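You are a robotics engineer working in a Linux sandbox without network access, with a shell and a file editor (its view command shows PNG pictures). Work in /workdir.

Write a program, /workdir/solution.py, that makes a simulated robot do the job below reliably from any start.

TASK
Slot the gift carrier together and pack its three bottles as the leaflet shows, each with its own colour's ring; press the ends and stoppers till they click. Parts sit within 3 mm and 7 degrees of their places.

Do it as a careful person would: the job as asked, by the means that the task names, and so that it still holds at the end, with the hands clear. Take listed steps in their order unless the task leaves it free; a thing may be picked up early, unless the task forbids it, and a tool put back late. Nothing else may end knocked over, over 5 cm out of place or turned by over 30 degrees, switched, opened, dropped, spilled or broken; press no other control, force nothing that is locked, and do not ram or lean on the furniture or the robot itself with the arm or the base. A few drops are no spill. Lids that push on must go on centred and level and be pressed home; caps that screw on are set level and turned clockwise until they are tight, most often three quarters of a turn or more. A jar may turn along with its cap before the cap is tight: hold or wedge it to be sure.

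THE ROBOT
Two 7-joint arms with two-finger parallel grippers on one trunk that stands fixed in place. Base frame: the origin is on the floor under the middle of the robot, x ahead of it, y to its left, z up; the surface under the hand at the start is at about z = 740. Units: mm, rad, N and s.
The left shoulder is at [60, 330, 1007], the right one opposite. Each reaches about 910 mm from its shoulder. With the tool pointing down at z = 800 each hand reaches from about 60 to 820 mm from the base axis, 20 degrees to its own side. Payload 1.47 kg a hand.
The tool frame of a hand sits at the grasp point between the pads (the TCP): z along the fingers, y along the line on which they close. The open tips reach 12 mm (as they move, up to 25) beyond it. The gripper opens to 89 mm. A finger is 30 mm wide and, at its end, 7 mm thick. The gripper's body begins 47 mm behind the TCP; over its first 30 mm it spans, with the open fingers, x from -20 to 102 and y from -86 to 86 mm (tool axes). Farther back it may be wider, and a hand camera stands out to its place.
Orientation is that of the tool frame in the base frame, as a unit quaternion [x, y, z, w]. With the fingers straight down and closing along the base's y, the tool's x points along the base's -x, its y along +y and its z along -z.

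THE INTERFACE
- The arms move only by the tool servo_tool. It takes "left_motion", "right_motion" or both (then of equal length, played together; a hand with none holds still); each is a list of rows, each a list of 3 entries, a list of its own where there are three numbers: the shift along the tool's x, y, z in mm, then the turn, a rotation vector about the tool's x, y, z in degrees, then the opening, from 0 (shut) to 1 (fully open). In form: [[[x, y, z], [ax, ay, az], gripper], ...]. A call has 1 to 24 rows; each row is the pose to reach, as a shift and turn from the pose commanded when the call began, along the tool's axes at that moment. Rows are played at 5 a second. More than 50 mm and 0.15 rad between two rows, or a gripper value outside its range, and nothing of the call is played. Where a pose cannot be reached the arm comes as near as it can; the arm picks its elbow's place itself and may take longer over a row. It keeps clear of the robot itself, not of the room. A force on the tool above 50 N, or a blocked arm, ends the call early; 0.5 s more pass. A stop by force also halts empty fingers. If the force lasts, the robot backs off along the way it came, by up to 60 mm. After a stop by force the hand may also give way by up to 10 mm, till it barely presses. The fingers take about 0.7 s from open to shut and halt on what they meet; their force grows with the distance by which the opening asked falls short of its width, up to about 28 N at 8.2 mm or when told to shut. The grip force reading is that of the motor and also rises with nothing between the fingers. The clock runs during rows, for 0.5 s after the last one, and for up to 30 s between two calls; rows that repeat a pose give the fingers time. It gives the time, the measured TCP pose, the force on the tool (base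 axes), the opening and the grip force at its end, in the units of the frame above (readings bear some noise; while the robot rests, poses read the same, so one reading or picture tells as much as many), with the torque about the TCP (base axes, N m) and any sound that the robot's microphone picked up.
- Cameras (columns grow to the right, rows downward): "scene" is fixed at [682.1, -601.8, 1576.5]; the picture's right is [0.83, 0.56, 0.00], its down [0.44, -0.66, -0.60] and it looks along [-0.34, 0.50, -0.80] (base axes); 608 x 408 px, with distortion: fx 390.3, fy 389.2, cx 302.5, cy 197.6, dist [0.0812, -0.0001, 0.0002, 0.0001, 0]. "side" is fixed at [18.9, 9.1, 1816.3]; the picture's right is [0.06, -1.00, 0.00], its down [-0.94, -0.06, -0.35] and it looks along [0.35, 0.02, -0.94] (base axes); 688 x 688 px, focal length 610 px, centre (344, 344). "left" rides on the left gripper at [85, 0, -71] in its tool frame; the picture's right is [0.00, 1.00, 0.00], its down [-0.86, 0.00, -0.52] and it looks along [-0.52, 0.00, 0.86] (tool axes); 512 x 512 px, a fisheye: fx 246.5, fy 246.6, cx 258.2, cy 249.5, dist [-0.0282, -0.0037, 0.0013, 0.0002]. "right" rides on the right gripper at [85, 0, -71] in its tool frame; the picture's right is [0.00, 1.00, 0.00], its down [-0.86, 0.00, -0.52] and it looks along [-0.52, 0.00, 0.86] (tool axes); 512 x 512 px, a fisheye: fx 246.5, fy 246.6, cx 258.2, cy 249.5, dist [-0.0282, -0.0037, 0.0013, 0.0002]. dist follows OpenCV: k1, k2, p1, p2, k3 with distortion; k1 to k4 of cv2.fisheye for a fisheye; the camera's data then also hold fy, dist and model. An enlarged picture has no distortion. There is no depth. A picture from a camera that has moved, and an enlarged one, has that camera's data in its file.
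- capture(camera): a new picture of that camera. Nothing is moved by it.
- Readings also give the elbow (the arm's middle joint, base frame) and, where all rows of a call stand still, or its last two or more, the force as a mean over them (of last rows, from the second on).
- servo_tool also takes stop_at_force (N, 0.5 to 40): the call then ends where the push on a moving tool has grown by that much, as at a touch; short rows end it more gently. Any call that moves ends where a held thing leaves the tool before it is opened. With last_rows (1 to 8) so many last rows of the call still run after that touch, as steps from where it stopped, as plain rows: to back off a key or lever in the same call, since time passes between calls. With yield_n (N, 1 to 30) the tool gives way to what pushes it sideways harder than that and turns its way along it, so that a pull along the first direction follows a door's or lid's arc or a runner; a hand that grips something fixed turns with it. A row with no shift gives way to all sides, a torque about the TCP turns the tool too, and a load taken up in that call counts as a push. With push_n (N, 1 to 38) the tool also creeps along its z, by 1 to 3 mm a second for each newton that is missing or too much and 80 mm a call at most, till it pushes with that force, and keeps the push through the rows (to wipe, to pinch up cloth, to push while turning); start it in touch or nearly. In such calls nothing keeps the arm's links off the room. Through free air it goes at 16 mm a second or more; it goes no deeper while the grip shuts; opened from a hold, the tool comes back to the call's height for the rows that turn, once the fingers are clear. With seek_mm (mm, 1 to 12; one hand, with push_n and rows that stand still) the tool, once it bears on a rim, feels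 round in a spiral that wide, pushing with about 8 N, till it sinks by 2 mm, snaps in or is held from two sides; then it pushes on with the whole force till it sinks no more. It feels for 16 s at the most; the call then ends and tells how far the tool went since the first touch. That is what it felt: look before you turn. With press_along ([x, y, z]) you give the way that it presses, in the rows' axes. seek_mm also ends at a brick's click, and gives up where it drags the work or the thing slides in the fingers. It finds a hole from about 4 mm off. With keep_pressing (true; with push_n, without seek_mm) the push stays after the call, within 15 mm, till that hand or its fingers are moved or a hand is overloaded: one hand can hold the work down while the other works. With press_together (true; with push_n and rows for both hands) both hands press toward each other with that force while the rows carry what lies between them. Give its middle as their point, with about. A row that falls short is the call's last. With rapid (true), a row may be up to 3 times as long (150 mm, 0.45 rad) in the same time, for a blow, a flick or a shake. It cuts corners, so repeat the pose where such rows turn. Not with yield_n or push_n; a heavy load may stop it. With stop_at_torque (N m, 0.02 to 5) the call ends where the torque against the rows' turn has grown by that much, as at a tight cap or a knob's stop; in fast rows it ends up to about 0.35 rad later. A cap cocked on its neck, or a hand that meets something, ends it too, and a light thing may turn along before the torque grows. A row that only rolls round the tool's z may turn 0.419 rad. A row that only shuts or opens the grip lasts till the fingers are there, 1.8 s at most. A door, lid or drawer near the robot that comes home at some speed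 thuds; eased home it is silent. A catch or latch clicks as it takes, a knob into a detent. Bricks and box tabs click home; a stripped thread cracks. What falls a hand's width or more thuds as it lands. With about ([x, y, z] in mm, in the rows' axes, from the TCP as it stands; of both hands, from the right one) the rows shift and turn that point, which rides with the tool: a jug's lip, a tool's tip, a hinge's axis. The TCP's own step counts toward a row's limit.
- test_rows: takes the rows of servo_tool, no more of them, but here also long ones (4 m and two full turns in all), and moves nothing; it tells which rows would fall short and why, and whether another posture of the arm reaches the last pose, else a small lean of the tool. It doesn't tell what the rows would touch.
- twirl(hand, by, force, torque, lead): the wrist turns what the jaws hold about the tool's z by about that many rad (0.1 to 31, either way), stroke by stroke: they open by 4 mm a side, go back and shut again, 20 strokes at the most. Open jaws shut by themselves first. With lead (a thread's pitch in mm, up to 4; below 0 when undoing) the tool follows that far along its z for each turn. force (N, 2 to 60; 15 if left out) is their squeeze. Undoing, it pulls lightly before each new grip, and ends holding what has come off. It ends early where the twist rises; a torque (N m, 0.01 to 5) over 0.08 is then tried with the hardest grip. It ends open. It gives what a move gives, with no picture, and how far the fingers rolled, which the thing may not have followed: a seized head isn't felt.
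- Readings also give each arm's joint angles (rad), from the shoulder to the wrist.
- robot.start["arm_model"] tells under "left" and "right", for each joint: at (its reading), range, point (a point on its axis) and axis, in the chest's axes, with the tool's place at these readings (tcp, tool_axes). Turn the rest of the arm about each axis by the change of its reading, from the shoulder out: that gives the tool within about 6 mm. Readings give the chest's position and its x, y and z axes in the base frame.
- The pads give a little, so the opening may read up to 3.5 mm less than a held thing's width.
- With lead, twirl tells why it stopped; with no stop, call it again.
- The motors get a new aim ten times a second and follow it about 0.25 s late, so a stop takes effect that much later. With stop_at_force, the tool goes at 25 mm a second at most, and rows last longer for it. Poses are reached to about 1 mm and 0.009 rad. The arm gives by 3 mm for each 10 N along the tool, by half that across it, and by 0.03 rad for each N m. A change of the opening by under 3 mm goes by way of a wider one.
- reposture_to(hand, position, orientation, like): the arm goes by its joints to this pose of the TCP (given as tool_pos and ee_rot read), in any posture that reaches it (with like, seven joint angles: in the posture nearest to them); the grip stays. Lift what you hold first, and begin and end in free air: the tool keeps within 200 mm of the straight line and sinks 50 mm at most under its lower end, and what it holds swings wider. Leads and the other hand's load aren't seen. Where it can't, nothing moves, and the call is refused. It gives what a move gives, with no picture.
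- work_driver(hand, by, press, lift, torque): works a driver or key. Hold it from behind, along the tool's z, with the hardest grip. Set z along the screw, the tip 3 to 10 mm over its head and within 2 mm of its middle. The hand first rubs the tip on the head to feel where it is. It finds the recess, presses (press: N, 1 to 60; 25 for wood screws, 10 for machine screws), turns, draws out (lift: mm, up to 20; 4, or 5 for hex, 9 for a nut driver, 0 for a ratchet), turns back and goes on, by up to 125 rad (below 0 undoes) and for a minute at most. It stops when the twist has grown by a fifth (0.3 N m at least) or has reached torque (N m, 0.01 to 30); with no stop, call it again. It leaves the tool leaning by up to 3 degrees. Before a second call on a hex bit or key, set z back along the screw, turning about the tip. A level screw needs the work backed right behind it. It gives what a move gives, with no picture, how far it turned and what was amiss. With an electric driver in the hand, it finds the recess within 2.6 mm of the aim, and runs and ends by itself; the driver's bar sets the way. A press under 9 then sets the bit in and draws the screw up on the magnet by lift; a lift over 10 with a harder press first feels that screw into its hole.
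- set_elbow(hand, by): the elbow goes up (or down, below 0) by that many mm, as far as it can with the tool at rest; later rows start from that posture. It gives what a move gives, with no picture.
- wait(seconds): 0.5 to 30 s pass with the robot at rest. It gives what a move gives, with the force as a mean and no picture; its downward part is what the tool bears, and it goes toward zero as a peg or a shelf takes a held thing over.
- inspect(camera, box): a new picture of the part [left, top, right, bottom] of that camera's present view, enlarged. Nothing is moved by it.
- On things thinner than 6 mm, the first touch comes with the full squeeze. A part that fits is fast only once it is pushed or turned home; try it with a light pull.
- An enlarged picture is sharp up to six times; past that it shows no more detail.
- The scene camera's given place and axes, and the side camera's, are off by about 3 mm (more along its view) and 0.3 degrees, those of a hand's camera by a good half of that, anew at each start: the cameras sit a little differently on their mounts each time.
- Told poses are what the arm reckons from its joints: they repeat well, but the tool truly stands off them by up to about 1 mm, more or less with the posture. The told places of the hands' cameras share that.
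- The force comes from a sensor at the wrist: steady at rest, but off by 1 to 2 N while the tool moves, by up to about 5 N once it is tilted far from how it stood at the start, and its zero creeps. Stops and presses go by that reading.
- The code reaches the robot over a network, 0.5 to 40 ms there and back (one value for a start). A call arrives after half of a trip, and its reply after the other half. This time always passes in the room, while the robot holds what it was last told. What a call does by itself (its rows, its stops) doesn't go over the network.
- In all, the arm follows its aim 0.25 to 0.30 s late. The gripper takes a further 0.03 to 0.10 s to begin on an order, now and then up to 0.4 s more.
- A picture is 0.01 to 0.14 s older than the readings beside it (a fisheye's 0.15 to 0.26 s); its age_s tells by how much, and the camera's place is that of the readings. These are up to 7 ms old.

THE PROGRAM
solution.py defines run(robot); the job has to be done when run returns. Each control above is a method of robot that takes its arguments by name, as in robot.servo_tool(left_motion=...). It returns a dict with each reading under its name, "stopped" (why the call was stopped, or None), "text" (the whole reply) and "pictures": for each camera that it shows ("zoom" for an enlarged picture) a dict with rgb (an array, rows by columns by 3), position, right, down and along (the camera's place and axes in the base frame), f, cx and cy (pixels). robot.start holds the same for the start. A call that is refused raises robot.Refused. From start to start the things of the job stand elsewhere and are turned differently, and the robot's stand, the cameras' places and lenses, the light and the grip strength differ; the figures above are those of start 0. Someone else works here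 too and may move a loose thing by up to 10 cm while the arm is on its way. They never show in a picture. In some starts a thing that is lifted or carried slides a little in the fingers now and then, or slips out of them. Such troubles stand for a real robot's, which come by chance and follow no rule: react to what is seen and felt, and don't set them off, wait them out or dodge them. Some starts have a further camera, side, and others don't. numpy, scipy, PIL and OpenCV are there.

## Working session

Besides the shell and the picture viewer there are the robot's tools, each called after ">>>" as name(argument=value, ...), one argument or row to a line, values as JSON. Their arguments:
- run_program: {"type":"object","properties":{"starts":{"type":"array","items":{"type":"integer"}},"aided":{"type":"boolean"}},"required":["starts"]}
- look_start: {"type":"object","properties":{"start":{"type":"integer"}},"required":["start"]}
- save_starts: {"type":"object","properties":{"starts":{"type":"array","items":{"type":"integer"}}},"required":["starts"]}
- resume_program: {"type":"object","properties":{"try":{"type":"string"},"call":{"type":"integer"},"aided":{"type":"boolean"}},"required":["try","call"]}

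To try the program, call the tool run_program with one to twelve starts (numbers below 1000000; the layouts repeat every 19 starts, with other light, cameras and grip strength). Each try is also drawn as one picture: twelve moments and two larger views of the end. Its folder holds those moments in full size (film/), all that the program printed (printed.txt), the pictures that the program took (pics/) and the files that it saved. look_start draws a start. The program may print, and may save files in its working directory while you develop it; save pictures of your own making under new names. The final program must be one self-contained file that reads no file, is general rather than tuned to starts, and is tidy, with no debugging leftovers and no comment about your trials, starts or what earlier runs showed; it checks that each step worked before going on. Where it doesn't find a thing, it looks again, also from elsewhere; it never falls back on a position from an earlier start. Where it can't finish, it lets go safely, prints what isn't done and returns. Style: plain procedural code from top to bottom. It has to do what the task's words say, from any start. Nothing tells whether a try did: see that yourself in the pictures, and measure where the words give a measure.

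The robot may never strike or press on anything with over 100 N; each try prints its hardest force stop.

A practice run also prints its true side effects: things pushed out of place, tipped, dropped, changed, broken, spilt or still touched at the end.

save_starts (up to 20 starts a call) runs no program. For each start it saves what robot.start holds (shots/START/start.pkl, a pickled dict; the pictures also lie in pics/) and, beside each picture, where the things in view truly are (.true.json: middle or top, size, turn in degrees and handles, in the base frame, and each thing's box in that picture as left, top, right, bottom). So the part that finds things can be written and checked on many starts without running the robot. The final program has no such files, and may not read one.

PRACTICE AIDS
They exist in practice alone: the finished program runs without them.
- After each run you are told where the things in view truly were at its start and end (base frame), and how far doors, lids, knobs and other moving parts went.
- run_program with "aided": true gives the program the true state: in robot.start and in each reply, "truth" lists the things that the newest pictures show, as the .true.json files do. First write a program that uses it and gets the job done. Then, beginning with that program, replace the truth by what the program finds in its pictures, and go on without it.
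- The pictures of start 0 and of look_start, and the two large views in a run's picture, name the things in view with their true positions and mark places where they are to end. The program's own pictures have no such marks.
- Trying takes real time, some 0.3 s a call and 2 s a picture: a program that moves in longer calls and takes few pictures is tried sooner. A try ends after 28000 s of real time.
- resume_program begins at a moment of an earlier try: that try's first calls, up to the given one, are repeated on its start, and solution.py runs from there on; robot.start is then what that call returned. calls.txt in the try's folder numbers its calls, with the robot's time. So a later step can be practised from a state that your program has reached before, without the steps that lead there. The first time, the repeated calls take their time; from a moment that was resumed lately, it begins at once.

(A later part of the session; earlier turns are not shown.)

```bash
cd /workdir && cat src/g_job.py
```

```text
# ---------------------------------------------------------------- making room

def put_down(cell, hand, seat):
    """Sets the held thing down at the seat, by touch, and looks whether it stays there; True if it is let go."""
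    thing = cell["held"][hand]
    if not fly(cell, hand, shift(z=35) @ seat @ thing["grip"]):
        return False
    sight_held(cell, hand, look(cell, hand, outline_of(thing)))
    tip, axes = inverse(thing["grip"])[:3, 3], (turn(z=yaw_of(seat))[:3, :3] * [1, 1, -1]).T
    if not feel_in(cell, hand, shift(z=11) @ seat @ thing["grip"], tip, axes, (2.0, 0.6, 4.0, 2.8), 8):
        return False
    height = thing["pose"][2, 3] - seat[2, 3]
    move(cell, hand, shift(z=-height - 3) @ cell["aim"][hand], stride=1.0, stop_at_force=2.5)
    let_go(cell, hand, "loose")
    thing["pose"] = shift(*(thing["pose"] - seat)[:2, 3]) @ seat
    if not sight_thing(cell, thing, [look(cell, hand, outline_of(thing))], 2.0):
        find_again(cell, thing)
    return True


def free_hand(cell, hand, guesses=()):
    """Sets what the hand holds down where it was, or on a free spot; looks for it if it has slipped out."""
    thing = cell["held"][hand]
    if still_held(cell, hand):
        maps, fingers = room_maps(cell), hand_points(thing["width"] + 7)
        seats = free_spots(cell, thing, of_kind(cell["things"], "floor"))
        seats.insert(3 * (thing["kind"] == "bar"), thing["rested"])
        seats = [seat for seat in seats if station_cost(maps, hand, shift(z=4) @ seat @ thing["grip"], fingers) < np.inf]
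        for seat in seats[:4]:
            if still_held(cell, hand) and put_down(cell, hand, seat):
                return
    if not still_held(cell, hand):
        cell["held"][hand] = None
        move(cell, hand, shift(z=40) @ cell["aim"][hand], stride=8.0, stop_at_force=10)
        find_again(cell, thing, [thing["rested"], *guesses])


def set_aside(cell, thing, later=None, floors=()):
    """Moves a thing to a free spot, from which it can go to its place in the later world if one is given."""
    for spot in free_spots(cell, thing, list(floors) + of_kind(cell["things"], "floor")):
        plan = plan_move(cell, thing, {"pose": spot, "gate": 35 * spot[2, :3], "drops": [0.0]})
        if plan and later:
            moved = dict(thing, pose=spot)
            others = [other for other in later[0]["things"] if other.get("real", other) is not thing]
            plan = plan_move(dict(later[0], things=others + [moved]), moved, later[1]) and plan
        if plan:
            log('ASIDE', thing["kind"], at(thing), spot[:3, 3], brief(plan))  #dev
            return pick(cell, thing, plan) and put_down(cell, plan["hand"], plan["seat"])
    return False


def free_ways(cell, thing, things, lengths):
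    """Ways along the thing's axes on which it could slide among the things."""
    maps = room_maps(dict(cell, things=things), [thing])
    for length, angle in product(lengths, range(0, 360, 90)):
        way = turn(z=yaw_of(thing["pose"]) + angle)[:3, 0] * length
        if all(room_on_ground(cell, maps, thing["kind"], shift(*way * part) @ thing["pose"]) >= 0
               for part in spaced(0.15, 1, 6 / length)):
            yield way


def plan_push(cell, thing, way):
    """The hand that best pushes a flat thing along the way, its opening, and its pose behind the thing; or None."""
    maps, forward = room_maps(cell, [thing]), thing["pose"][:3, :3].T @ unit(way) * [1, 1, 0]
    behind = -forward * (np.abs(forward) @ SHAPES[thing["kind"]]["solids"][0, 3:6] + 23)
    opening, options = 50.0 * (thing["kind"] == "floor"), []
    for hand, heading, tilt in product(HANDS, (0, 180), (0, 14)):
        tool = tool_over(behind + (4 + tilt / 4) * UP, np.degrees(np.arctan2(forward[1], forward[0])) + heading, tilt)
        tool = tool @ shift(z=-finger_reach(opening))
        costs = [station_cost(maps, hand, shift(*way * part) @ thing["pose"] @ tool, hand_points(opening))
                 for part in (0, 0.3, 0.7, 1.1)]
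        options.append((max(costs) + TILTS[tilt], (hand, opening, tool)))
    cost, plan = min(options, key=lambda option: option[0])
    return plan if cost < np.inf else None


def push(cell, thing, way):
    """Pushes a flat thing along the table with the edges of the fingers; True if it is found after that."""
    hand, cell["opening"][hand], tool = plan_push(cell, thing, way)
    log('PUSH', thing["kind"], at(thing), way, hand)  #dev
    if not travel(cell, hand, shift(z=90) @ thing["pose"] @ tool):
        return False
    if sighted(cell, [thing], [look(cell, hand, outline_of(thing))], (2.5, 2.5, 1, 0.1, 0.1, 1.5)):
        start, high = thing["pose"] @ tool, shift(z=90)
        if move(cell, hand, shift(z=25) @ start, start, stride=8.0, stop_at_force=5):
            move(cell, hand, shift(*way + 7 * unit(way)) @ start, stride=4.0, stop_at_force=16)
            thing["pose"] = shift(*(cell["aim"][hand] - start)[:3, 3] * [1, 1, 0] - 7 * unit(way)) @ thing["pose"]
        back = shift(*-5 * unit(way)) @ cell["aim"][hand]
        move(cell, hand, back, back, high @ back, stride=8.0, rest=2)
        if sighted(cell, [thing], [look(cell, hand, outline_of(thing))], (5, 5, 0.5, 0.1, 0.1, 4)):
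            return True
    return find_carrier(cell) if thing["kind"] == "floor" else find_again(cell, thing)


def move_floor(cell):
    """Pushes the floor to where every part can be fitted, after clearing the way."""
    floor = of_kind(cell["things"], "floor")[0]
    fixed = [thing for thing in cell["things"] if thing["kind"] not in GRIPS]
    loose = [thing for thing in cell["things"] if thing["kind"] in GRIPS]
    options = []
    for way in free_ways(cell, floor, fixed, (30, 55, 90)):
        sweep = [dict(floor, pose=shift(*way * part) @ floor["pose"]) for part in (0.3, 0.65, 1)]
        blockers = [thing for thing in loose if min(distance_to_carrier(at_, outline_of(thing)) for at_ in sweep) < 12]
        options.append((np.linalg.norm(sweep[-1]["pose"][:2, 3] - [470, 20]) + 40 * len(blockers), way, sweep, blockers))
    for _, way, sweep, blockers in sorted(options, key=lambda option: option[0])[:6]:
        rest = [thing for thing in cell["things"] if not any(thing is other for other in blockers + [floor])]
        snags = rehearse(dict(cell, things=rest + sweep[-1:]))
        if (plan_push(dict(cell, things=rest), floor, way)
                and all(can_place(world, thing["kind"], place) for world, thing, place in snags)):
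            return set_aside(cell, blockers[0], floors=sweep) if blockers else push(cell, floor, way)
    return False


def make_room(cell):
    """Moves one thing that would be in the way later on, or out of reach by then; False if there is none."""
    floor = of_kind(cell["things"], "floor")[0]
    loose = sorted((thing for thing in cell["things"] if thing["kind"] in GRIPS and thing["state"] == "loose"),
                   key=lambda thing: distance_to_carrier(floor, outline_of(thing)))
    if loose and distance_to_carrier(floor, outline_of(loose[0])) < 1.5:
        set_aside(cell, loose[0])
        return True
    for world, thing, place in rehearse(cell):
        log('SNAG', thing["kind"], at(thing))  #dev
        if not can_place(world, thing["kind"], place):
            for blocker in loose[:4]:
                rest = [other for other in world["things"] if other["real"] is not blocker or other["state"] == "set"]
                if can_place(dict(world, things=rest), thing["kind"], place):
                    set_aside(cell, blocker)
                    return True
            return len(built_parts(cell)) == 1 and move_floor(cell)
        if not can_take(world, thing) and can_take(cell, thing["real"]):
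            set_aside(cell, thing["real"], (world, place))
            return True
    return False


def make_handy(cell, thing, place):
    """Brings a thing that cannot go to its place in one grip to where it can."""
    if thing["kind"] == "bar" and not fallen(thing) and not can_take(cell, thing):
        rest = [other for other in cell["things"] if other is not thing]
        for way in free_ways(cell, thing, rest, (40, 60, 85, 115)):
            short = dict(thing, pose=shift(*way - 8 * unit(way)) @ thing["pose"])
            if plan_push(cell, thing, way) and can_take(dict(cell, things=rest), short):
                return push(cell, thing, way)
        return False
    return set_aside(cell, thing, (cell, place))


# ---------------------------------------------------------------- the job

def bring_and_fit(cell, hand, plan, seat, gate):
    """Takes the held part to the carrier, fits it and lets go; seat and gate are poses on the floor."""
    thing, floor = cell["held"][hand], of_kind(cell["things"], "floor")[0]
    anchor = anchor_for(cell, thing["kind"], seat)
    if thing["kind"] == "bar":
        return fit_bar(cell, hand, seat, np.sign((inverse(seat) @ gate)[0, 3]))
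    done = (fly(cell, hand, floor["pose"] @ gate @ thing["grip"], descend=False)
            and sight_carrier(cell, look(cell, hand, outline_of(floor)), 2.5)
            and move(cell, hand, floor["pose"] @ gate @ thing["grip"])
            and fit_part(cell, hand, anchor, inverse(anchor["seat"]) @ seat, plan["drop"]))
    if done:
        let_go(cell, hand, "set", floor["pose"][:3, :3] @ (gate - seat)[:3, 3] * [1, 1, 0])
        thing.update(seat=seat, pose=anchor["pose"] @ inverse(anchor["seat"]) @ seat)
    return done


def stays_in_seat(cell, hand, part):
    """Looks at a part that has been let go; where it seems not to be in its seat, looks again from two sides."""
    move(cell, hand, shift(z=40) @ cell["aim"][hand], rest=2)
    view = look(cell, hand, np.r_[outline_of(part), around(middle_of(part)[0], 60)])
    log('   CHECK', in_sight(cell, part, [view]))  #dev
    if sight_carrier(cell, view, 1.0) and seen_in_seat(cell, part, [view]):
        return True
    return seen_in_seat(cell, part, find_carrier(cell))


def try_step(cell, kind, colour, seat):
    """Fetches a part of that kind and colour and fits it at its seat on the floor; True once it is there."""
    plan, thing = plan_step(cell, kind, colour, seat)
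    floor = of_kind(cell["things"], "floor")[0]
    if not plan:
        make_handy(cell, thing, place_on_carrier(cell["things"], kind, seat))
        return False
    log('STEP', colour, kind, seat[:2, 3], brief(plan), round(time.time() - T0))  #dev
    turned, gate = (inverse(floor["pose"]) @ plan[name] for name in ("seat", "gate"))
    hand, cell["clicked"] = plan["hand"], False
    cell["tried"].append(plan)
    if not pick(cell, thing, plan):
        return False
    if not bring_and_fit(cell, hand, plan, turned, gate):
        if cell["held"][hand]:
            free_hand(cell, hand, [floor["pose"] @ turned])
    elif cell["clicked"] or kind == "bar" or stays_in_seat(cell, hand, thing):
        return True
    else:
        find_again(cell, thing)
    if not any(cell["held"].values()):
        find_carrier(cell)
    for other in of_kind(cell["things"], kind, colour):
        offset = outline_of(other) - outline_of(dict(other, pose=floor["pose"] @ turned))
        if other["state"] == "loose" and kind not in CLICKING and np.abs(offset).max() < 2.5:
            other.update(state="set", seat=turned)
            return True
    return False


def build(cell):
    """Works through the steps; gives up on one that fails again and again, or whose part is nowhere."""
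    failures = 0
    while cell["steps"] and failures < 8 and not any(cell["held"].values()):
        kind, colour, seat = cell["steps"][0]
        if not any(thing["state"] == "loose" for thing in of_kind(cell["things"], kind, colour)):
            failures += 4
            search_table(cell, [], kind, lost=True)
        elif cell["rearranged"]:
            cell["rearranged"] = cell["clearings"] < 12 and make_room(cell)
            cell["clearings"] += cell["rearranged"]
        elif try_step(cell, kind, colour, seat):
            failures, cell["tried"], cell["steps"] = 0, [], cell["steps"][1:]
        else:
            failures += 1
        for hand in HANDS:
            if cell["held"][hand]:
                free_hand(cell, hand)


def faults_of_carrier(cell):
    """Looks the carrier over from two sides; gives the parts that are in sight but not in their places."""
    views = find_carrier(cell)
    return [part for part in built_parts(cell)[1:] if not views or not seen_in_seat(cell, part, views)]


def leave(cell):
    """Lowers whatever is still in a hand where it came from, lets go, and takes the hands away."""
    for hand in HANDS:
        thing = cell["held"][hand]
        if thing:
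            fly(cell, hand, shift(*(thing["rested"] - thing["pose"])[:2, 3]) @ cell["aim"][hand], descend=False)
            fall = outline_of(thing)[:, 2].min() - TABLE
            move(cell, hand, shift(z=-fall) @ cell["aim"][hand], stride=5.0, stop_at_force=3)
            let_go(cell, hand, "loose")
        park(cell, hand)


def run(robot):
    cell = new_cell(robot)
    try:
        survey(cell)
        for floor in of_kind(cell["things"], "floor"):
            floor["pose"] = floor["pose"] @ turn(z=180 * (floor["pose"][1, 0] < 0))
            build(cell)
        for part in [] if cell["steps"] else faults_of_carrier(cell):
            print("Not seen in its place:", name_of(part))
    except (robot.Refused, ValueError, IndexError) as trouble:
        print("Cannot go on:", trouble)
        import traceback; log('EXC', traceback.format_exc())  #dev
    if cell["steps"]:
        print("Not done:", ", ".join(name_of({"kind": kind, "colour": colour}) for kind, colour, _ in cell["steps"]))
    leave(cell)
    log('END', time.time() - T0)  #dev
```

```bash
cd /workdir && cat src/d_plan.py
```

```text
# ---------------------------------------------------------------- room to move
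# The room is a map of heights. Copy n of it has everything grown by n cells.

MAP_CORNER, MAP_SIZE = np.array([-200.0, -1000.0]), (750, 1000)
SKINS = {kind: surface_points(shape["solids"], 1.4) for kind, shape in SHAPES.items()}
LOADS = {kind: surface_points(shape["solids"], 12.0) for kind, shape in SHAPES.items()}
CRUISE = 915.0
FINGERS_DOWN = np.diag([1.0, -1.0, -1.0, 1.0])


def map_cells(points):
    return tuple(np.clip(np.round((points[..., :2] - MAP_CORNER) / GRID).astype(int), 0, np.array(MAP_SIZE) - 1).T)


def room_maps(cell, without=()):
    heights = np.full(MAP_SIZE, cell["unseen"], np.float32)
    for thing in cell["things"]:
        if thing["state"] != "held" and not any(thing is other for other in without):
            points = carry(thing["pose"], SKINS[thing["kind"]])
            np.maximum.at(heights, map_cells(points), points[:, 2].astype(np.float32))
    back, left = map_cells(cell["table"][[1, 3]])
    heights[back:], heights[:, left:] = 3000, 3000
    for shoulder in SHOULDER.values():
        cv2.circle(heights, [int(index) for index in map_cells(shoulder)[::-1]], int(95 / GRID), 1150, -1)
    maps = [heights]
    for level in range(12):
        grown = cv2.dilate(maps[-1], cv2.getStructuringElement((cv2.MORPH_RECT, cv2.MORPH_CROSS)[level % 2], (3, 3)))
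        maps.append(grown + np.float32(GRID / 4) * (grown > TRAY_FLOOR + 2))
    return np.array(maps)


def clearance(maps, points):
    rows, columns = map_cells(points)
    return GRID * ((points[:, 2] > maps[:, rows, columns]).all(1).sum() - 1)


@lru_cache(None)
def hand_points(*widths):
    solids = [hand_solids(width) for width in widths]
    points = np.concatenate([surface_points(solids[0][:6], 9.0)]
                            + [surface_points(each[[6, 7, 11, 12]], 4.0) for each in solids]
                            + [surface_points(each[[8, 9, 10, 13, 14, 15]], 8.0) for each in solids])
    return points[(points[:, 2] > -112) | (np.abs(points[:, 0]) > 30)]


def tool_over(point, heading, tilt=0.0):
    """The tool with its camera toward the heading and its fingers leaning that way by the tilt."""
    return standing(*point, heading) @ turn(y=-tilt) @ FINGERS_DOWN


def bearing_from(hand, point):
    return np.degrees(np.arctan2(*(point[:2] - SHOULDER[hand][:2])[::-1]))


def arm_joints(hand, tool):
    """The wrist, the elbow at its highest, and how much farther the arm could stretch."""
    shoulder, fingers = SHOULDER[hand], tool[:3, 2]
    flange = tool[:3, 3] - 247 * fingers
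    outward = (flange - shoulder) * [1, 1, 0]
    wrist = flange - 76 * unit(outward - outward @ fingers * fingers)
    span, line = np.linalg.norm(wrist - shoulder), unit(wrist - shoulder)
    along = (297.7 ** 2 - 351.2 ** 2 + span ** 2) / (2 * span)
    elbow = shoulder + along * line + np.sqrt(max(297.7 ** 2 - along ** 2, 0)) * unit(UP - line[2] * line)
    folded = min((wrist - shoulder) @ unit(outward) - 110, span - 120,
                 np.linalg.norm((flange - shoulder * [1, -1, 1])[:2]) - 270)
    return wrist, elbow, min(649 - span, folded)


def arm_points(hand, tool):
    wrist, elbow, _ = arm_joints(hand, tool)
    angles = np.arange(12) * np.pi / 6
    sleeve = np.concatenate([np.c_[42 * np.cos(angles), 42 * np.sin(angles), np.full(12, z)] for z in (-150, -200, -250)])
    outer = unit(np.cross(UP, wrist - SHOULDER[hand])) * OUTWARD[hand]
    parts, asides = np.meshgrid(np.linspace(0, 0.8, 10), [-55, -20, 20, 55, 90, 120])
    drops = np.where(np.abs(asides) < 30, 55, 35)
    forearm = wrist + parts[..., None] * (elbow - wrist) + asides[..., None] * outer - drops[..., None] * UP
    points = np.concatenate([carry(tool, sleeve), forearm.reshape(-1, 3)])
    return points[np.linalg.norm((points - SHOULDER[hand])[:, :2], axis=1) > 130]


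def height_needed(maps, hand, tool, points):
    """How high the tool must be to pass here, with these points that ride with it."""
    points = np.concatenate([carry(tool, points), arm_points(hand, tool)])
    return tool[2, 3] + (maps[-1][map_cells(points)] + 14 - points[:, 2]).max()


def at_height(pose, height):
    return shift(z=height - pose[2, 3]) @ pose


def station_cost(maps, hand, tool, points):
    """How awkward it is to hold the tool there; infinite where it cannot be."""
    wrist, elbow, spare = arm_joints(hand, tool)
    roll = abs(wrap(yaw_of(tool) - bearing_from(hand, tool[:3, 3] - 247 * tool[:3, 2])))
    if spare < 14 or roll > 152:
        return np.inf
    room, arm_room = clearance(maps, carry(tool, points)), clearance(maps, arm_points(hand, tool))
    if room < 2 or arm_room < 6:
        return np.inf
    bend = np.degrees(np.arccos(unit(wrist - elbow) @ tool[:3, 2]))
    crossing = max(0.0, -OUTWARD[hand] * tool[1, 3]) / 250
    return 10 / room + 30 / arm_room + 40 / spare + (roll / 150) ** 4 + max(0.0, 28 - bend) / 8 + crossing


def route(maps, hand, start, goal, points, roll=None, least=5):
    """Poses that lead from start to goal, over everything and round the shoulder; None if there are none."""
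    ends = []
    for pose in (start, goal):
        bearing = bearing_from(hand, pose[:3, 3])
        ends.append(np.r_[bearing, np.linalg.norm((pose[:3, 3] - SHOULDER[hand])[:2]), pose[2, 3],
                          wrap(yaw_of(pose) - bearing), untwist(turn(z=-yaw_of(pose)) @ pose @ FINGERS_DOWN)[3:]])
    if roll is not None:
        ends[0][3] = roll + wrap(ends[0][3] - roll)
    change = ends[1] - ends[0]
    best = np.inf, None
    for pull, lateness in product((0, 70, -70, 150, -150, 250), (1, 3, 1 / 3)):
        length = np.linalg.norm((goal - start)[:2, 3]) * 1.2 + 3 * abs(pull) + 4 * np.abs(change[3:]).max()
        poses = []
        for part in np.linspace(0, 1, int(length / 16) + 2):
            bearing, radius, height = ends[0][:3] + part * change[:3]
            turned = 1 - (1 - part) ** (1 / lateness) if lateness < 1 else part ** lateness
            radius -= pull * min(1.0, 4 * part, 4 * (1 - part))
            heading, *lean = ends[0][3:] + turned * change[3:]
            poses.append(standing(*SHOULDER[hand][:2], height, bearing) @ standing(radius, 0, 0, heading)
                         @ turn(*lean) @ FINGERS_DOWN)
        needs = np.array([max(pose[2, 3], height_needed(maps, hand, pose, points)) for pose in poses])
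        needs = np.maximum(needs, np.maximum(np.r_[needs[1:], 0], np.r_[0, needs[:-1]]))
        needs = np.minimum(np.maximum.accumulate(needs), np.maximum.accumulate(needs[::-1])[::-1])
        lowest = max(pose[2, 3] - carry(pose, points)[:, 2].min() for pose in (start, goal))
        for cruise in (CRUISE + lowest, CRUISE + lowest - 70, 0):
            raised = [at_height(pose, max(height, cruise)) for pose, height in zip(poses, needs)]
            spare = min(arm_joints(hand, pose)[2] for pose in raised)
            if spare > 20:
                break
        cost = 60 / spare + needs.max() / 200 + abs(pull) / 150 + 0.3 * (lateness != 1)
        if spare > least and cost < best[0]:
            best = cost, raised
        if spare > 40 and needs.max() < 1200:
            break
    return best[1]


# ---------------------------------------------------------------- grips and places
# A hold says how a thing sits in the fingers. A plan is a hold with a hand and its ways to pick and to put.

# For each kind: its width, the heights of the fingertips on it, and the places along it.
GRIPS = {"end": (9.0, [174.0], [0]), "side": (6.0, [24.0], [-23, -3]), "divider": (6.0, [24.0], [0]),
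         "bottle": (26.0, [131.0], [0]), "ring": (46.0, [2.0, 7.5], [0]), "stopper": (27.5, [13.5], [0]),
         "peg": (13.0, [23.0], [0]), "bar": (16.0, [2.0, 7.0], [0, -45, 45, -90, 90])}
# For each kind as it lies fallen: its width, the hand's heading, the fingertips' heights and their places.
FALLEN_GRIPS = {"end": (44.0, 90, [1.5, 3.5], [(0, -13), (0, 10), (0, -30)]),
                "side": (50.0, 0, [1.3, 2.8], [(60, 0), (-60, 0)]),
                "divider": (52.0, 0, [1.3, 2.8], [(36, 0), (-36, 0)]),
                "bar": (12.0, 0, [6.0, 9.0], [(0, 0), (50, 0), (-50, 0), (100, 0), (-100, 0)]),
                "bottle": (54.0, 90, [13.0], [(0, 0), (0, 20)]),
                "stopper": (17.6, 90, [6.0], [(0, 25.5)]), "peg": (6.0, 90, [2.0], [(0, 27)])}
TILTS = {0: 0.0, 14: 2.0, 27: 4.0, 38: 7.0, -14: 3.0, -27: 6.0}
# How far the bar's middle sticks out when its tip is clear of the carrier, and when the grip is changed.
BAR_CLEAR, BAR_HALFWAY = 234.0, 124.0


def grip_pose(kind, tips, along, tilt):
    """The tool in the thing's frame. A leaning finger's low corner stays near the same height."""
    corner = np.sign(tilt) * min(10.0, abs(tilt) / 2) * (kind in ("ring", "stopper", "peg", "bar"))
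    tips += (15.5 - abs(corner)) * np.sin(np.radians(abs(tilt))) * (corner != 0) * 0.8
    return tool_over((along, 0, tips), 0, tilt) @ shift(corner, 0, -finger_reach(GRIPS[kind][0]))


def holds_for(kind, lying=False, alongs=None):
    if lying:
        (width, heading, heights, spots), turns = FALLEN_GRIPS[kind], [0]
        grips = [(inverse(LIES[kind]) @ tool_over((*spot, height), heading + flip) @ shift(z=-finger_reach(width)),
                  2 * (height - heights[0]) + np.hypot(*spot) / 50)
                 for height, spot, flip in product(heights, spots, (0, 180))]
    else:
        (width, heights, usual), turns = GRIPS[kind], range(0, 360, 15 if kind in ROUND else 180)
        grips = [(grip_pose(kind, height, along, tilt), 3 * (height - heights[0]) + TILTS[tilt] + abs(along) / 100)
                 for height, tilt, along in product(heights, TILTS, alongs or usual)]
    return [{"kind": kind, "width": width, "grip": grip, "turns": turns, "cost": cost} for grip, cost in grips]


def loaded_points(hold):
    return np.concatenate([hand_points(hold["width"])[::3], carry(inverse(hold["grip"]), LOADS[hold["kind"]])])


def rise_cost(maps, hand, tool, points):
    spare = arm_joints(hand, at_height(tool, max(tool[2, 3] + 40, height_needed(maps, hand, tool, points))))[2]
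    return 15 / spare if spare > 8 else np.inf


def cheapest(options):
    return min(options, key=lambda option: option[0], default=(np.inf, None))


def best_pick(maps, hand, thing, hold):
    width, options = hold["width"], []
    load = hand_points(width) if thing["state"] == "shown" else loaded_points(hold)
    for angle in hold["turns"]:
        tool = thing["pose"] @ turn(z=angle) @ hold["grip"]
        for gap, extra in ((16.0, 0.0), (8.0, 1.5)):
            cost = station_cost(maps, hand, tool, hand_points(width + gap, width)) + extra
            if cost < np.inf:
                options.append((cost + rise_cost(maps, hand, tool, load), {"turn": angle, "opening": width + gap}))
    return cheapest(options)


def sliding_cost(maps, hand, home, start, stop, grip, fingers):
    """How awkward it is to slide the bar along through the ends, between two distances from its home."""
    return max(station_cost(maps, hand, home @ shift(out) @ grip, fingers) for out in np.linspace(start, stop, 5))


def best_place(maps, hand, hold, place):
    """A place holds the thing's pose there, the gate's offset from that, and heights to let go at."""
    grip, fingers, load, options = hold["grip"], hand_points(hold["width"] + 7), loaded_points(hold), []
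    for angle in hold["turns"]:
        seat = place["pose"] @ turn(z=angle)
        gate = shift(*(place["pose"][:3, :3] @ place["gate"])) @ seat
        for tail in place.get("tails", []):
            gate = seat @ shift(BAR_CLEAR * tail)
            cost = sliding_cost(maps, hand, seat, BAR_CLEAR * tail, BAR_HALFWAY * tail, grip, fingers)
            if cost < np.inf and clearance(maps, carry(gate, LOADS["bar"])) >= 6:
                options.append((cost + rise_cost(maps, hand, gate @ grip, load), {"seat": seat, "gate": gate}))
        for drop in place["drops"]:
            cost = station_cost(maps, hand, shift(z=drop) @ seat @ grip, fingers) + (drop - place["drops"][0]) / 10
            if cost < np.inf:
                cost += rise_cost(maps, hand, gate @ grip, load) + place.get("shun", np.zeros(3)) @ (seat @ grip)[:3, 0]
                options.append((cost, {"seat": seat, "gate": gate, "drop": drop}))
    return cheapest(options)


def plan_move(cell, thing, place, helper=None):
    """The least awkward way to take the thing to the place, or None. A helper is a hand that holds it up."""
    if fallen(thing) and not fallen(place):
        return None if "tails" in place else plan_handover(cell, thing, place)
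    maps, options = room_maps(cell, [thing]), []
    pick_maps = room_maps(dict(cell, things=cell["things"] + [helper]), [thing]) if helper else maps
    place_maps = room_maps(cell, [thing] + place["beside"]) if place.get("beside") else maps
    hands = [hand for hand in HANDS if not helper or hand != helper["hand"]]
    for hold, hand in product(holds_for(thing["kind"], fallen(thing), place.get("alongs")), hands):
        if any(option["cost"] < hold["cost"] + 3.5 for option in options):
            continue
        cost, take = best_pick(pick_maps, hand, thing, hold)
        if cost < np.inf:
            more, put = best_place(place_maps, hand, hold, place)
            failures = sum(plan["hand"] == hand and np.allclose(plan["grip"], hold["grip"]) for plan in cell["tried"])
            cost += hold["cost"] + more + 3 * max(0, failures - 1)
            if cost < np.inf:
                options.append(dict(hold, **take, **put, cost=cost, hand=hand))
    for plan in sorted(options, key=lambda option: option["cost"])[:8]:
        start = shift(z=30) @ thing["pose"] @ turn(z=plan["turn"]) @ plan["grip"]
        if route(maps, plan["hand"], start, plan["gate"] @ plan["grip"], loaded_points(plan), least=11):
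            return plan
    return None


def showing_poses(maps, hand, hold):
    """Where a hand may be ready with a fallen thing, fingers down, and then show it upright to the other hand."""
    facing, load, options = turn(z=90 - 90 * OUTWARD[hand]), loaded_points(hold), []
    for x, y in product((390, 470), (0, 70, -70)):
        ready, shown = facing @ turn(x=90) @ hold["grip"], facing @ hold["grip"]
        ready[:3, 3], shown[:3, 3] = (x, y + 250 * OUTWARD[hand], CRUISE), (x, y, CRUISE)
        swing = [ready @ twist(part * untwist(inverse(ready) @ shown)) for part in np.linspace(0, 1, 7)]
        height = max(CRUISE + 30, max(height_needed(maps, hand, pose, load) for pose in swing) + 10)
        ready, shown = at_height(ready, height), at_height(shown, height)
        options.append((station_cost(maps, hand, ready, load) + height / 60 + abs(y) / 100, ready, shown))
    return [poses for cost, *poses in sorted(options, key=lambda option: option[0])[:3] if cost < np.inf]


def plan_handover(cell, thing, place):
    """A plan for the hand that takes over a fallen thing, with the plan for its helper in it; or None."""
    maps, options = room_maps(cell, [thing]), []
    for hand, hold in product(HANDS, holds_for(thing["kind"], True)):
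        cost, take = best_pick(maps, hand, thing, hold)
        if cost < np.inf:
            options.append(dict(hold, **take, cost=hold["cost"] + cost, hand=hand))
    for first in sorted(options, key=lambda option: option["cost"]):
        for ready, shown in showing_poses(maps, first["hand"], first):
            upright = dict(thing, pose=shown @ inverse(first["grip"]), state="shown")
            world = dict(cell, things=[upright if other is thing else other for other in cell["things"]])
            plan = plan_move(world, upright, place, dict(new_thing("hand", None, shown), hand=first["hand"]))
            if plan:
                return dict(plan, cost=plan["cost"] + first["cost"], helper=dict(first, ready=ready, shown=shown))
    return None


def sticks_out(bar, home):
    return carry(inverse(home) @ bar["pose"], (0, 0, 6))[0]


def plan_regrip(cell, bar, home):
    """The best hold on the bar as it is in an end's hole, for sliding it half-way or from there home; or None."""
    maps, out, options = room_maps(cell, [bar]), sticks_out(bar, home), []
    outside = abs(out) > BAR_HALFWAY + 4
    alongs = [0, 30 * np.sign(out)] if outside else [-70, -62, -54, 54, 62, 70]
    for hand, hold, angle in product(HANDS, holds_for("bar", alongs=alongs), (0, 180)):
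        grip = turn(z=angle) @ hold["grip"]
        blind = 2.0 * (grip[0, 0] * grip[0, 3] < 0)
        cost = hold["cost"] + blind + station_cost(maps, hand, bar["pose"] @ grip, hand_points(30.0, 16.0))
        if cost < cheapest(options)[0]:
            cost += sliding_cost(maps, hand, home, out, BAR_HALFWAY * np.sign(out) * outside, grip, hand_points(23.0))
        if cost < cheapest(options)[0]:
            options.append((cost, dict(hold, grip=grip, turn=0, opening=30.0, hand=hand)))
    return cheapest(options)[1]


def can_take(cell, thing):
    maps = room_maps(cell, [thing])
    return any(best_pick(maps, hand, thing, hold)[0] < np.inf
               for hold, hand in product(holds_for(thing["kind"], fallen(thing)), HANDS))


def can_place(cell, kind, place):
    maps = room_maps(cell, place.get("beside", []))
    hands = HANDS[:1] if kind in ("end", "divider") else HANDS
    return any(best_place(maps, hand, hold, place)[0] < np.inf
               for hold, hand in product(holds_for(kind, False, place.get("alongs")), hands))


def room_on_ground(cell, maps, kind, pose):
    """The room round such a thing if it lay there; below zero where it could not."""
    points = carry(pose, LOADS[kind])
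    ground = points[:, 2].min()
    points = points[points[:, 2] < ground + 30] * [1, 1, 0] + (ground + 2.5) * UP
    near, _, right, _ = cell["table"]
    if points[:, 0].min() < near + 8 or points[:, 1].min() < right + 8 or maps[0][map_cells(points)].min() < ground - 3:
        return -GRID
    return clearance(maps, points)


def distance_to_carrier(floor, points):
    return np.linalg.norm(np.maximum(np.abs(carry(inverse(floor["pose"]), points)[:, :2]) - [112, 46], 0), axis=1).min()


def free_spots(cell, thing, floors):
    """Poses in which to set the thing down as it is (the bar flat), away from the carrier, the handiest first."""
    kind, maps, spots = thing["kind"], room_maps(cell, [thing]), []
    near, _, right, left = cell["table"]
    lie = LIES[kind] if fallen(thing) and kind != "bar" else np.eye(4)
    apart = 130 if kind == "bottle" else 75
    corners = [max(near + 40, 280), right + 40, 0], [720, left - 130, 360]
    for x, y, yaw in np.random.default_rng(0).uniform(*corners, (5000, 3)):
        pose = standing(x, y, ground_under(cell["things"], (x, y, 0)), yaw) @ lie
        room = room_on_ground(cell, maps, kind, pose)
        if room >= 16 and all(distance_to_carrier(floor, carry(pose, LOADS[kind])) > apart for floor in floors):
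            spots.append((np.hypot(x - 480, 0.6 * y) + 12 * (24 - room), pose))
    chosen = []
    for _, pose in sorted(spots, key=lambda spot: spot[0]):
        if len(chosen) < 30 and all(np.linalg.norm((pose - other)[:2, 3]) > 35 for other in chosen):
            chosen.append(pose)
    return chosen


def carrier_steps():
    """Kind, colour and pose on the floor of each part, in the leaflet's order."""
    cells = dict(zip(BOTTLE_ORDER, (62.4, 0.0, -62.4)))
    outer_first = sorted(cells, key=lambda colour: -abs(cells[colour]))
    return ([("end", "light", standing(x, 0, 5, 90)) for x in (94.5, -94.5)]
            + [("side", "light", standing(0, y, 23.5)) for y in (31, -31)]
            + [("divider", "dark", standing(x, 0, 33.5, 90)) for x in (31.25, -31.25)]
            + [("bottle", colour, standing(cells[colour], 0, 16)) for colour in outer_first]
            + [("ring", colour, standing(cells[colour], 0, 124)) for colour in cells]
            + [("stopper", "dark", standing(x, 0, 154)) for x in cells.values()]
            + [("bar", "dark", standing(0, 0, 192))]
            + [("peg", "green", standing(x, 0, 186)) for x in (106.6, -106.6)])


def place_on_carrier(things, kind, seat):
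    floor = of_kind(things, "floor")[0]["pose"]
    inward = inverse(seat)[:3, :3] @ [-np.sign(seat[0, 3]), 0, 0]
    place = {"pose": floor @ seat, "gate": np.array([0.0, 0.0, 35.0]), "drops": [0.0]}
    if kind == "side":
        place["gate"] = np.array([0.0, 16 * np.sign(seat[1, 3]), 76.0])
    if kind == "divider":
        place.update(gate=31 * inward + 62 * UP, beside=[end for end in of_kind(things, "end") if end["state"] == "set"])
    if kind == "bottle":
        place["gate"] = 30 * inward + 95 * UP
    if kind == "ring":
        place.update(gate=8 * inward + 65 * UP, drops=[5.0, 12.0, 20.0])
    if kind == "bar":
        place.update(tails=[1, -1], alongs=[0, -30, 30], drops=[])
    if kind == "peg":
        place.update(gate=45 * UP - 8 * inward, drops=[9.0, 11.5], shun=floor[:3, :3] @ inward)
    return place


def plan_step(cell, kind, colour, seat):
    """The best plan for a step, and the loose thing that it takes."""
    place = place_on_carrier(cell["things"], kind, seat)
    loose = [thing for thing in of_kind(cell["things"], kind, colour) if thing["state"] == "loose"]
    plans = [(plan_move(cell, thing, place), thing) for thing in loose]
    return min(plans, key=lambda option: option[0]["cost"] if option[0] else np.inf, default=(None, None))


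def rehearse(cell):
    """Goes through the rest of the job in thought. Yields each step that has no plan: its world, thing and place."""
    world = dict(cell, things=[dict(thing, real=thing) for thing in cell["things"]])
    for kind, colour, seat in cell["steps"]:
        plan, thing = plan_step(world, kind, colour, seat)
        place = place_on_carrier(world["things"], kind, seat)
        if thing and not plan:
            yield world, thing, place
        if thing:
            thing.update(pose=place["pose"], state="set")
```

```bash
cd /workdir && cat dev/t25.py dev/hooks.py; cat dev/sm.sh lg.sh
```

```text
"""planner on random layouts: t25.py FIRST LAST [v]"""
import sys; sys.path.insert(0,'/workdir/dev')
from t8 import *
import dv
exec('def brief'+open('dev/hooks.py').read().split('def brief')[1].split('_find_kind')[0]); dv.brief=brief
BASE=[world(i) for i in range(19)]
def home(W,k): return of_kind(W,'parts tray' if k in('peg','bar') else 'bottle tray')[0]['pose']
def rworld(seed):
    rng=np.random.default_rng(seed); c=copy.deepcopy(BASE[rng.integers(19)])
    W=c['things']=[t for t in c['things'] if t['kind'] in('leaflet','parts tray','bottle tray','end','side','divider')]
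    for k,col,n in [('floor','dark',1)]+[w for w in WANTED if w[0] in('bottle','bar','ring','stopper','peg')]:
        for _ in range(n):
            m=room_maps(c)
            for tries in range(500):
                O=BASE[rng.integers(19)]['things']; L=of_kind(O,k); o=L[rng.integers(len(L))]
                ref=lambda W:(home(W,'peg')+home(W,'ring'))[:3,3]/2 if k=='floor' else home(W,k)[:3,3]
                p=o['pose'][:3,3]-ref(O)+ref(W)+rng.normal(size=3)*25
                P=standing(p[0],p[1],ground_under(W,p),yaw_of(o['pose'])+rng.normal()*25)
                if k=='bar' and rng.random()<.3 and of_kind(W,'floor'):
                    F=of_kind(W,'floor')[0]['pose']; P=F@standing(rng.uniform(-80,80),rng.uniform(-30,30),16,rng.uniform(0,180))
                    if clearance(m,carry(P,LOADS[k])+[0,0,3])>=0: break
                    continue
                if k=='floor' and P[1,0]<0: P=P@turn(z=180)
                if room_on_ground(c,m,k,P)>=rng.choice([2,4,8]) and p[0]>245 and (k!='floor' or P[2,3]==TABLE): break
            W.append(new_thing(k,col,P))
    return c
def at(t): return t['pose'][:3,3].round()
LINES=[]
def lg(*a):
    if not (a[0]=='STEP' and 'HELPER' not in a[4] and float(a[4].split('cost ')[1])<18): LINES.append(' '.join(map(str,a)))
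dv.log=lg; dv.at=at; dv.T0=time.time()
def pick(c,t,p): c['held'][p['hand']]=t; return True
def put_down(c,h,seat): t=c['held'][h]; t['pose']=seat; c['held'][h]=None; return True
def push(c,t,way): lg("PUSH",t['kind'],way); t['pose']=shift(*way)@t['pose']; return True
def bring(c,h,p,seat,gate):
    t=c['held'][h]; t.update(pose=p['seat'],state='set',seat=seat); c['held'][h]=None
    if t['kind']=='bar':
        out=BAR_HALFWAY*np.sign((inverse(seat)@gate)[0,3]); H=p['seat']
        for o in (out,0.01):
            t['pose']=tipping(H,o)@H@shift(o); r=plan_regrip(c,t,H)
            if not r: lg('NO REGRIP',o); return False
    return True
dv.find_carrier=lambda c:[]; dv.stays_in_seat=lambda *a:True; dv.pick=pick; dv.put_down=put_down; dv.push=push; dv.bring_and_fit=bring; dv.search_table=lambda *a,**k:0
def draw(c,i):
    m=room_maps(c)[0]; im=cv2.applyColorMap(np.clip((m-740)**.5*17,0,255).astype(np.uint8),cv2.COLORMAP_TURBO)[180:570,100:850][::-1,::-1].copy()
    cv2.putText(im,str(i),(3,380),0,.8,(255,255,255),2); return im
if __name__=='__main__':
  S=range(int(sys.argv[1]),int(sys.argv[2])) if sys.argv[1]!='v' else list(map(int,sys.argv[2:])); ims=[]
  for i in S:
    c=rworld(i); c.update(held=dict.fromkeys(HANDS),steps=carrier_steps(),rearranged=True,clearings=0); t0=time.time(); LINES.clear()
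    build(c); print('layout',i,'left',len(c['steps']),c['steps'][0][:2] if c['steps'] else '',round(time.time()-t0),'aside',sum(l.startswith(('ASIDE','PUSH')) for l in LINES),'hard',sum(l.startswith('STEP') for l in LINES),flush=True)
    if sys.argv[1]=='v':
        print(*['   '+l[:150] for l in LINES[:14]],sep='\n'); ims.append(draw(c,i))
        if c['steps']: print('   stuck',[at(t) for t in of_kind(c['things'],*c['steps'][0][:2]) if t['state']=='loose'],[can_take(c,t) for t in of_kind(c['things'],*c['steps'][0][:2]) if t['state']=='loose'],can_place(c,c['steps'][0][0],place_on_carrier(c['things'],*c['steps'][0][::2])))
  if ims:
    if len(ims)%2: ims.append(ims[0]*0)
    cv2.imwrite('v/a.png',np.vstack([np.hstack(ims[i:i+2]) for i in range(0,len(ims),2)]))
import time, pickle
np.set_printoptions(suppress=True, precision=2, linewidth=250)
LOG = open('log.txt', 'w'); VIEWS = []; T0 = time.time(); NCALL = [0]
def log(*a): print(*a, file=LOG, flush=True)
def at(t):
    p = t['pose']; lean = np.degrees(np.arccos(min(1, p[2, 2])))
    return f"({p[0,3]:.1f},{p[1,3]:.1f},{p[2,3]:.1f}" + ('' if t['kind'] in ROUND else f",{yaw_of(p):.1f}") + (f",L{lean:.1f})" if lean > .3 else ')')
def logcall(cell, h, rows, limits, lag):
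    r = cell['reply']; x = [l[:110] for l in r['text'].split('\n') if l and not l.startswith(('left_', 'right_', 'chest', 'clock', 'left joints', 'right joints'))]
    log(f"    . {r['clock']:.0f} {h[0]} n{len(rows)}", *[f'{k[-5:]}={v}' for k, v in limits.items()], np.array(r[h + '_tool_pos']), 'lag', lag.round(1), 'F', np.array(r[h + '_force']), 'w', r[h + '_grip_width'], 'g', r[h + '_grip_force'], *(['!'] + x if x else []))
def keepview(v, w):
    VIEWS.append(dict({k: v[k] for k in ('hand', 'tool', 'pose', 'focal', 'centre', 'dist', 'model', 'table')}, w=w)); v['n'] = len(VIEWS) - 1
    pickle.dump(VIEWS, open('views.pkl', 'wb'))
def shot(cell, v, tag=''):
    VIEWS[v['n']]['things'] = [dict(t) for t in cell['things']]; VIEWS[v['n']]['tag'] = tag; VIEWS[v['n']]['table'] = v['table']
    pickle.dump(VIEWS, open('views.pkl', 'wb'))
def told(cell, t):
    L = [u for u in cell['reply'].get('truth', []) if u['name'].endswith(t['kind'])]
    if not L: return ''
    m = middle_of(t)[0]; u = min(L, key=lambda u: np.linalg.norm(m - u['centre']))
    return 'err ' + str((m - u['centre']).round(1)) + (f" tilt {u['tilt']}" if u['tilt'] else '')
def devheld(cell, hand):
    t = cell['held'][hand]; look(cell, hand, outline_of(t)); e = told(cell, t)
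    if e and abs(float(e.split('[')[1].split(']')[0].split()[2])) > 2.5: log('LIFTED', t['kind'], e, cell['reply'][hand + '_grip_force'])
def brief(p):
    g = p['grip']; s = f"{p['hand']} tilt {np.degrees(np.arctan2(g[0,2], -g[2,2])):.0f} at {carry(g, (0,0,finger_reach(p['width']))).round(0)} turn {p['turn']} open {p['opening']} drop {p.get('drop')} cost {p['cost']:.1f}"
    return s + (f" HELPER {brief(p['helper'])} shown {p['helper']['shown'][:3,3].round(0)}" if 'helper' in p else '')
_find_kind = find_kind; _new_cell = new_cell; CELL = []; FINDS = []
def new_cell(robot):
    CELL.append(_new_cell(robot)); return CELL[0]
def find_kind(views, kind, colour, area, things, count, lost):
    r = _find_kind(views, kind, colour, area, things, count, lost)
    if lost:
        c = CELL[0]; T = [u for u in c['reply'].get('truth', []) if u['name'].endswith(kind) and (kind != 'bottle' or colour in u['name'])]
        log('FOUND', kind, [at(t) + told(c, t) for t in r], 'truth', [(np.round(u['centre']).tolist(), u['yaw'], u['tilt']) for u in T])
        FINDS.append(dict(views=[v['n'] for v in views], kind=kind, colour=colour, area=area, things=[dict(t) for t in things], count=count, truth=T, mount=dict(c['mount'])))
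        pickle.dump(FINDS, open('finds.pkl', 'wb'))
    return r
#!/bin/bash
# sm.sh START... : only the unusual lines of the newest log
for s in "$@"; do echo "== $s"; /workdir/lg.sh $s | python3 -c "
import sys,re
step=''
for l in sys.stdin:
    l=l.rstrip(); p=False
    if l.startswith('STEP'):
        key=l.split(']')[0]; p=key==step.split(']')[0]; step=l; shown=False
        if p: print('AGAIN',l); shown=True
        continue
    m=re.search(r'met ([\d.]+) share ([\d.]+)',l)
    if l.startswith(' see'):
        if 'floor 19' in l or 'floor 1 ' in l and 'peg' in step: break
        p=(0<float(m[1])<.7) or (float(m[1])==0 and 'bottle 1' not in l) or 0<float(m[2])<.4
    elif l.startswith(' held'):
        a=[[float(x) for x in g.split()] for g in re.findall(r'\[([^\]]*)\]',l)]; p=max(a[0])<.7 or max(map(abs,a[1]))>1.6
    elif l.startswith(' feel'): p=not l.startswith(' feel [0. 0.]')
    elif l.startswith(' home?'): p=float(l.split()[1])>(12.7 if 'peg' in step else 21 if 'ring' in step else 1.5) or ('False' in l and ('end' in step or 'stopper' in step))
    elif l.startswith(' . '): p='heard: snap' not in l and not ('STOP' in l and ('force=1' in l or 'force=3.0' in l))
    elif l.startswith((' bar to',' elbow','table',' mount')): p=False
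    else: p=True
    if p:
        if step and not shown: print(step); shown=True
        print(l)
"; done
#!/bin/bash
# lg.sh START [all]  : newest log of that start
d=$(ls -d /workdir/runs/*_start$1 | tail -1)
if [ -z "$2" ]; then grep -v '^    \. [^!]*$' $d/log.txt | grep -v '^  find\|^world' | sed 's/ lag \[[^]]*\]//; s/stopped in row.*/STOP/; s/  */ /g' | tr -d "'" | cut -c1-200; else sed 's/stopped in row.*/STOP/; s/  */ /g' $d/log.txt | tr -d "'"| cut -c1-220; fi
```

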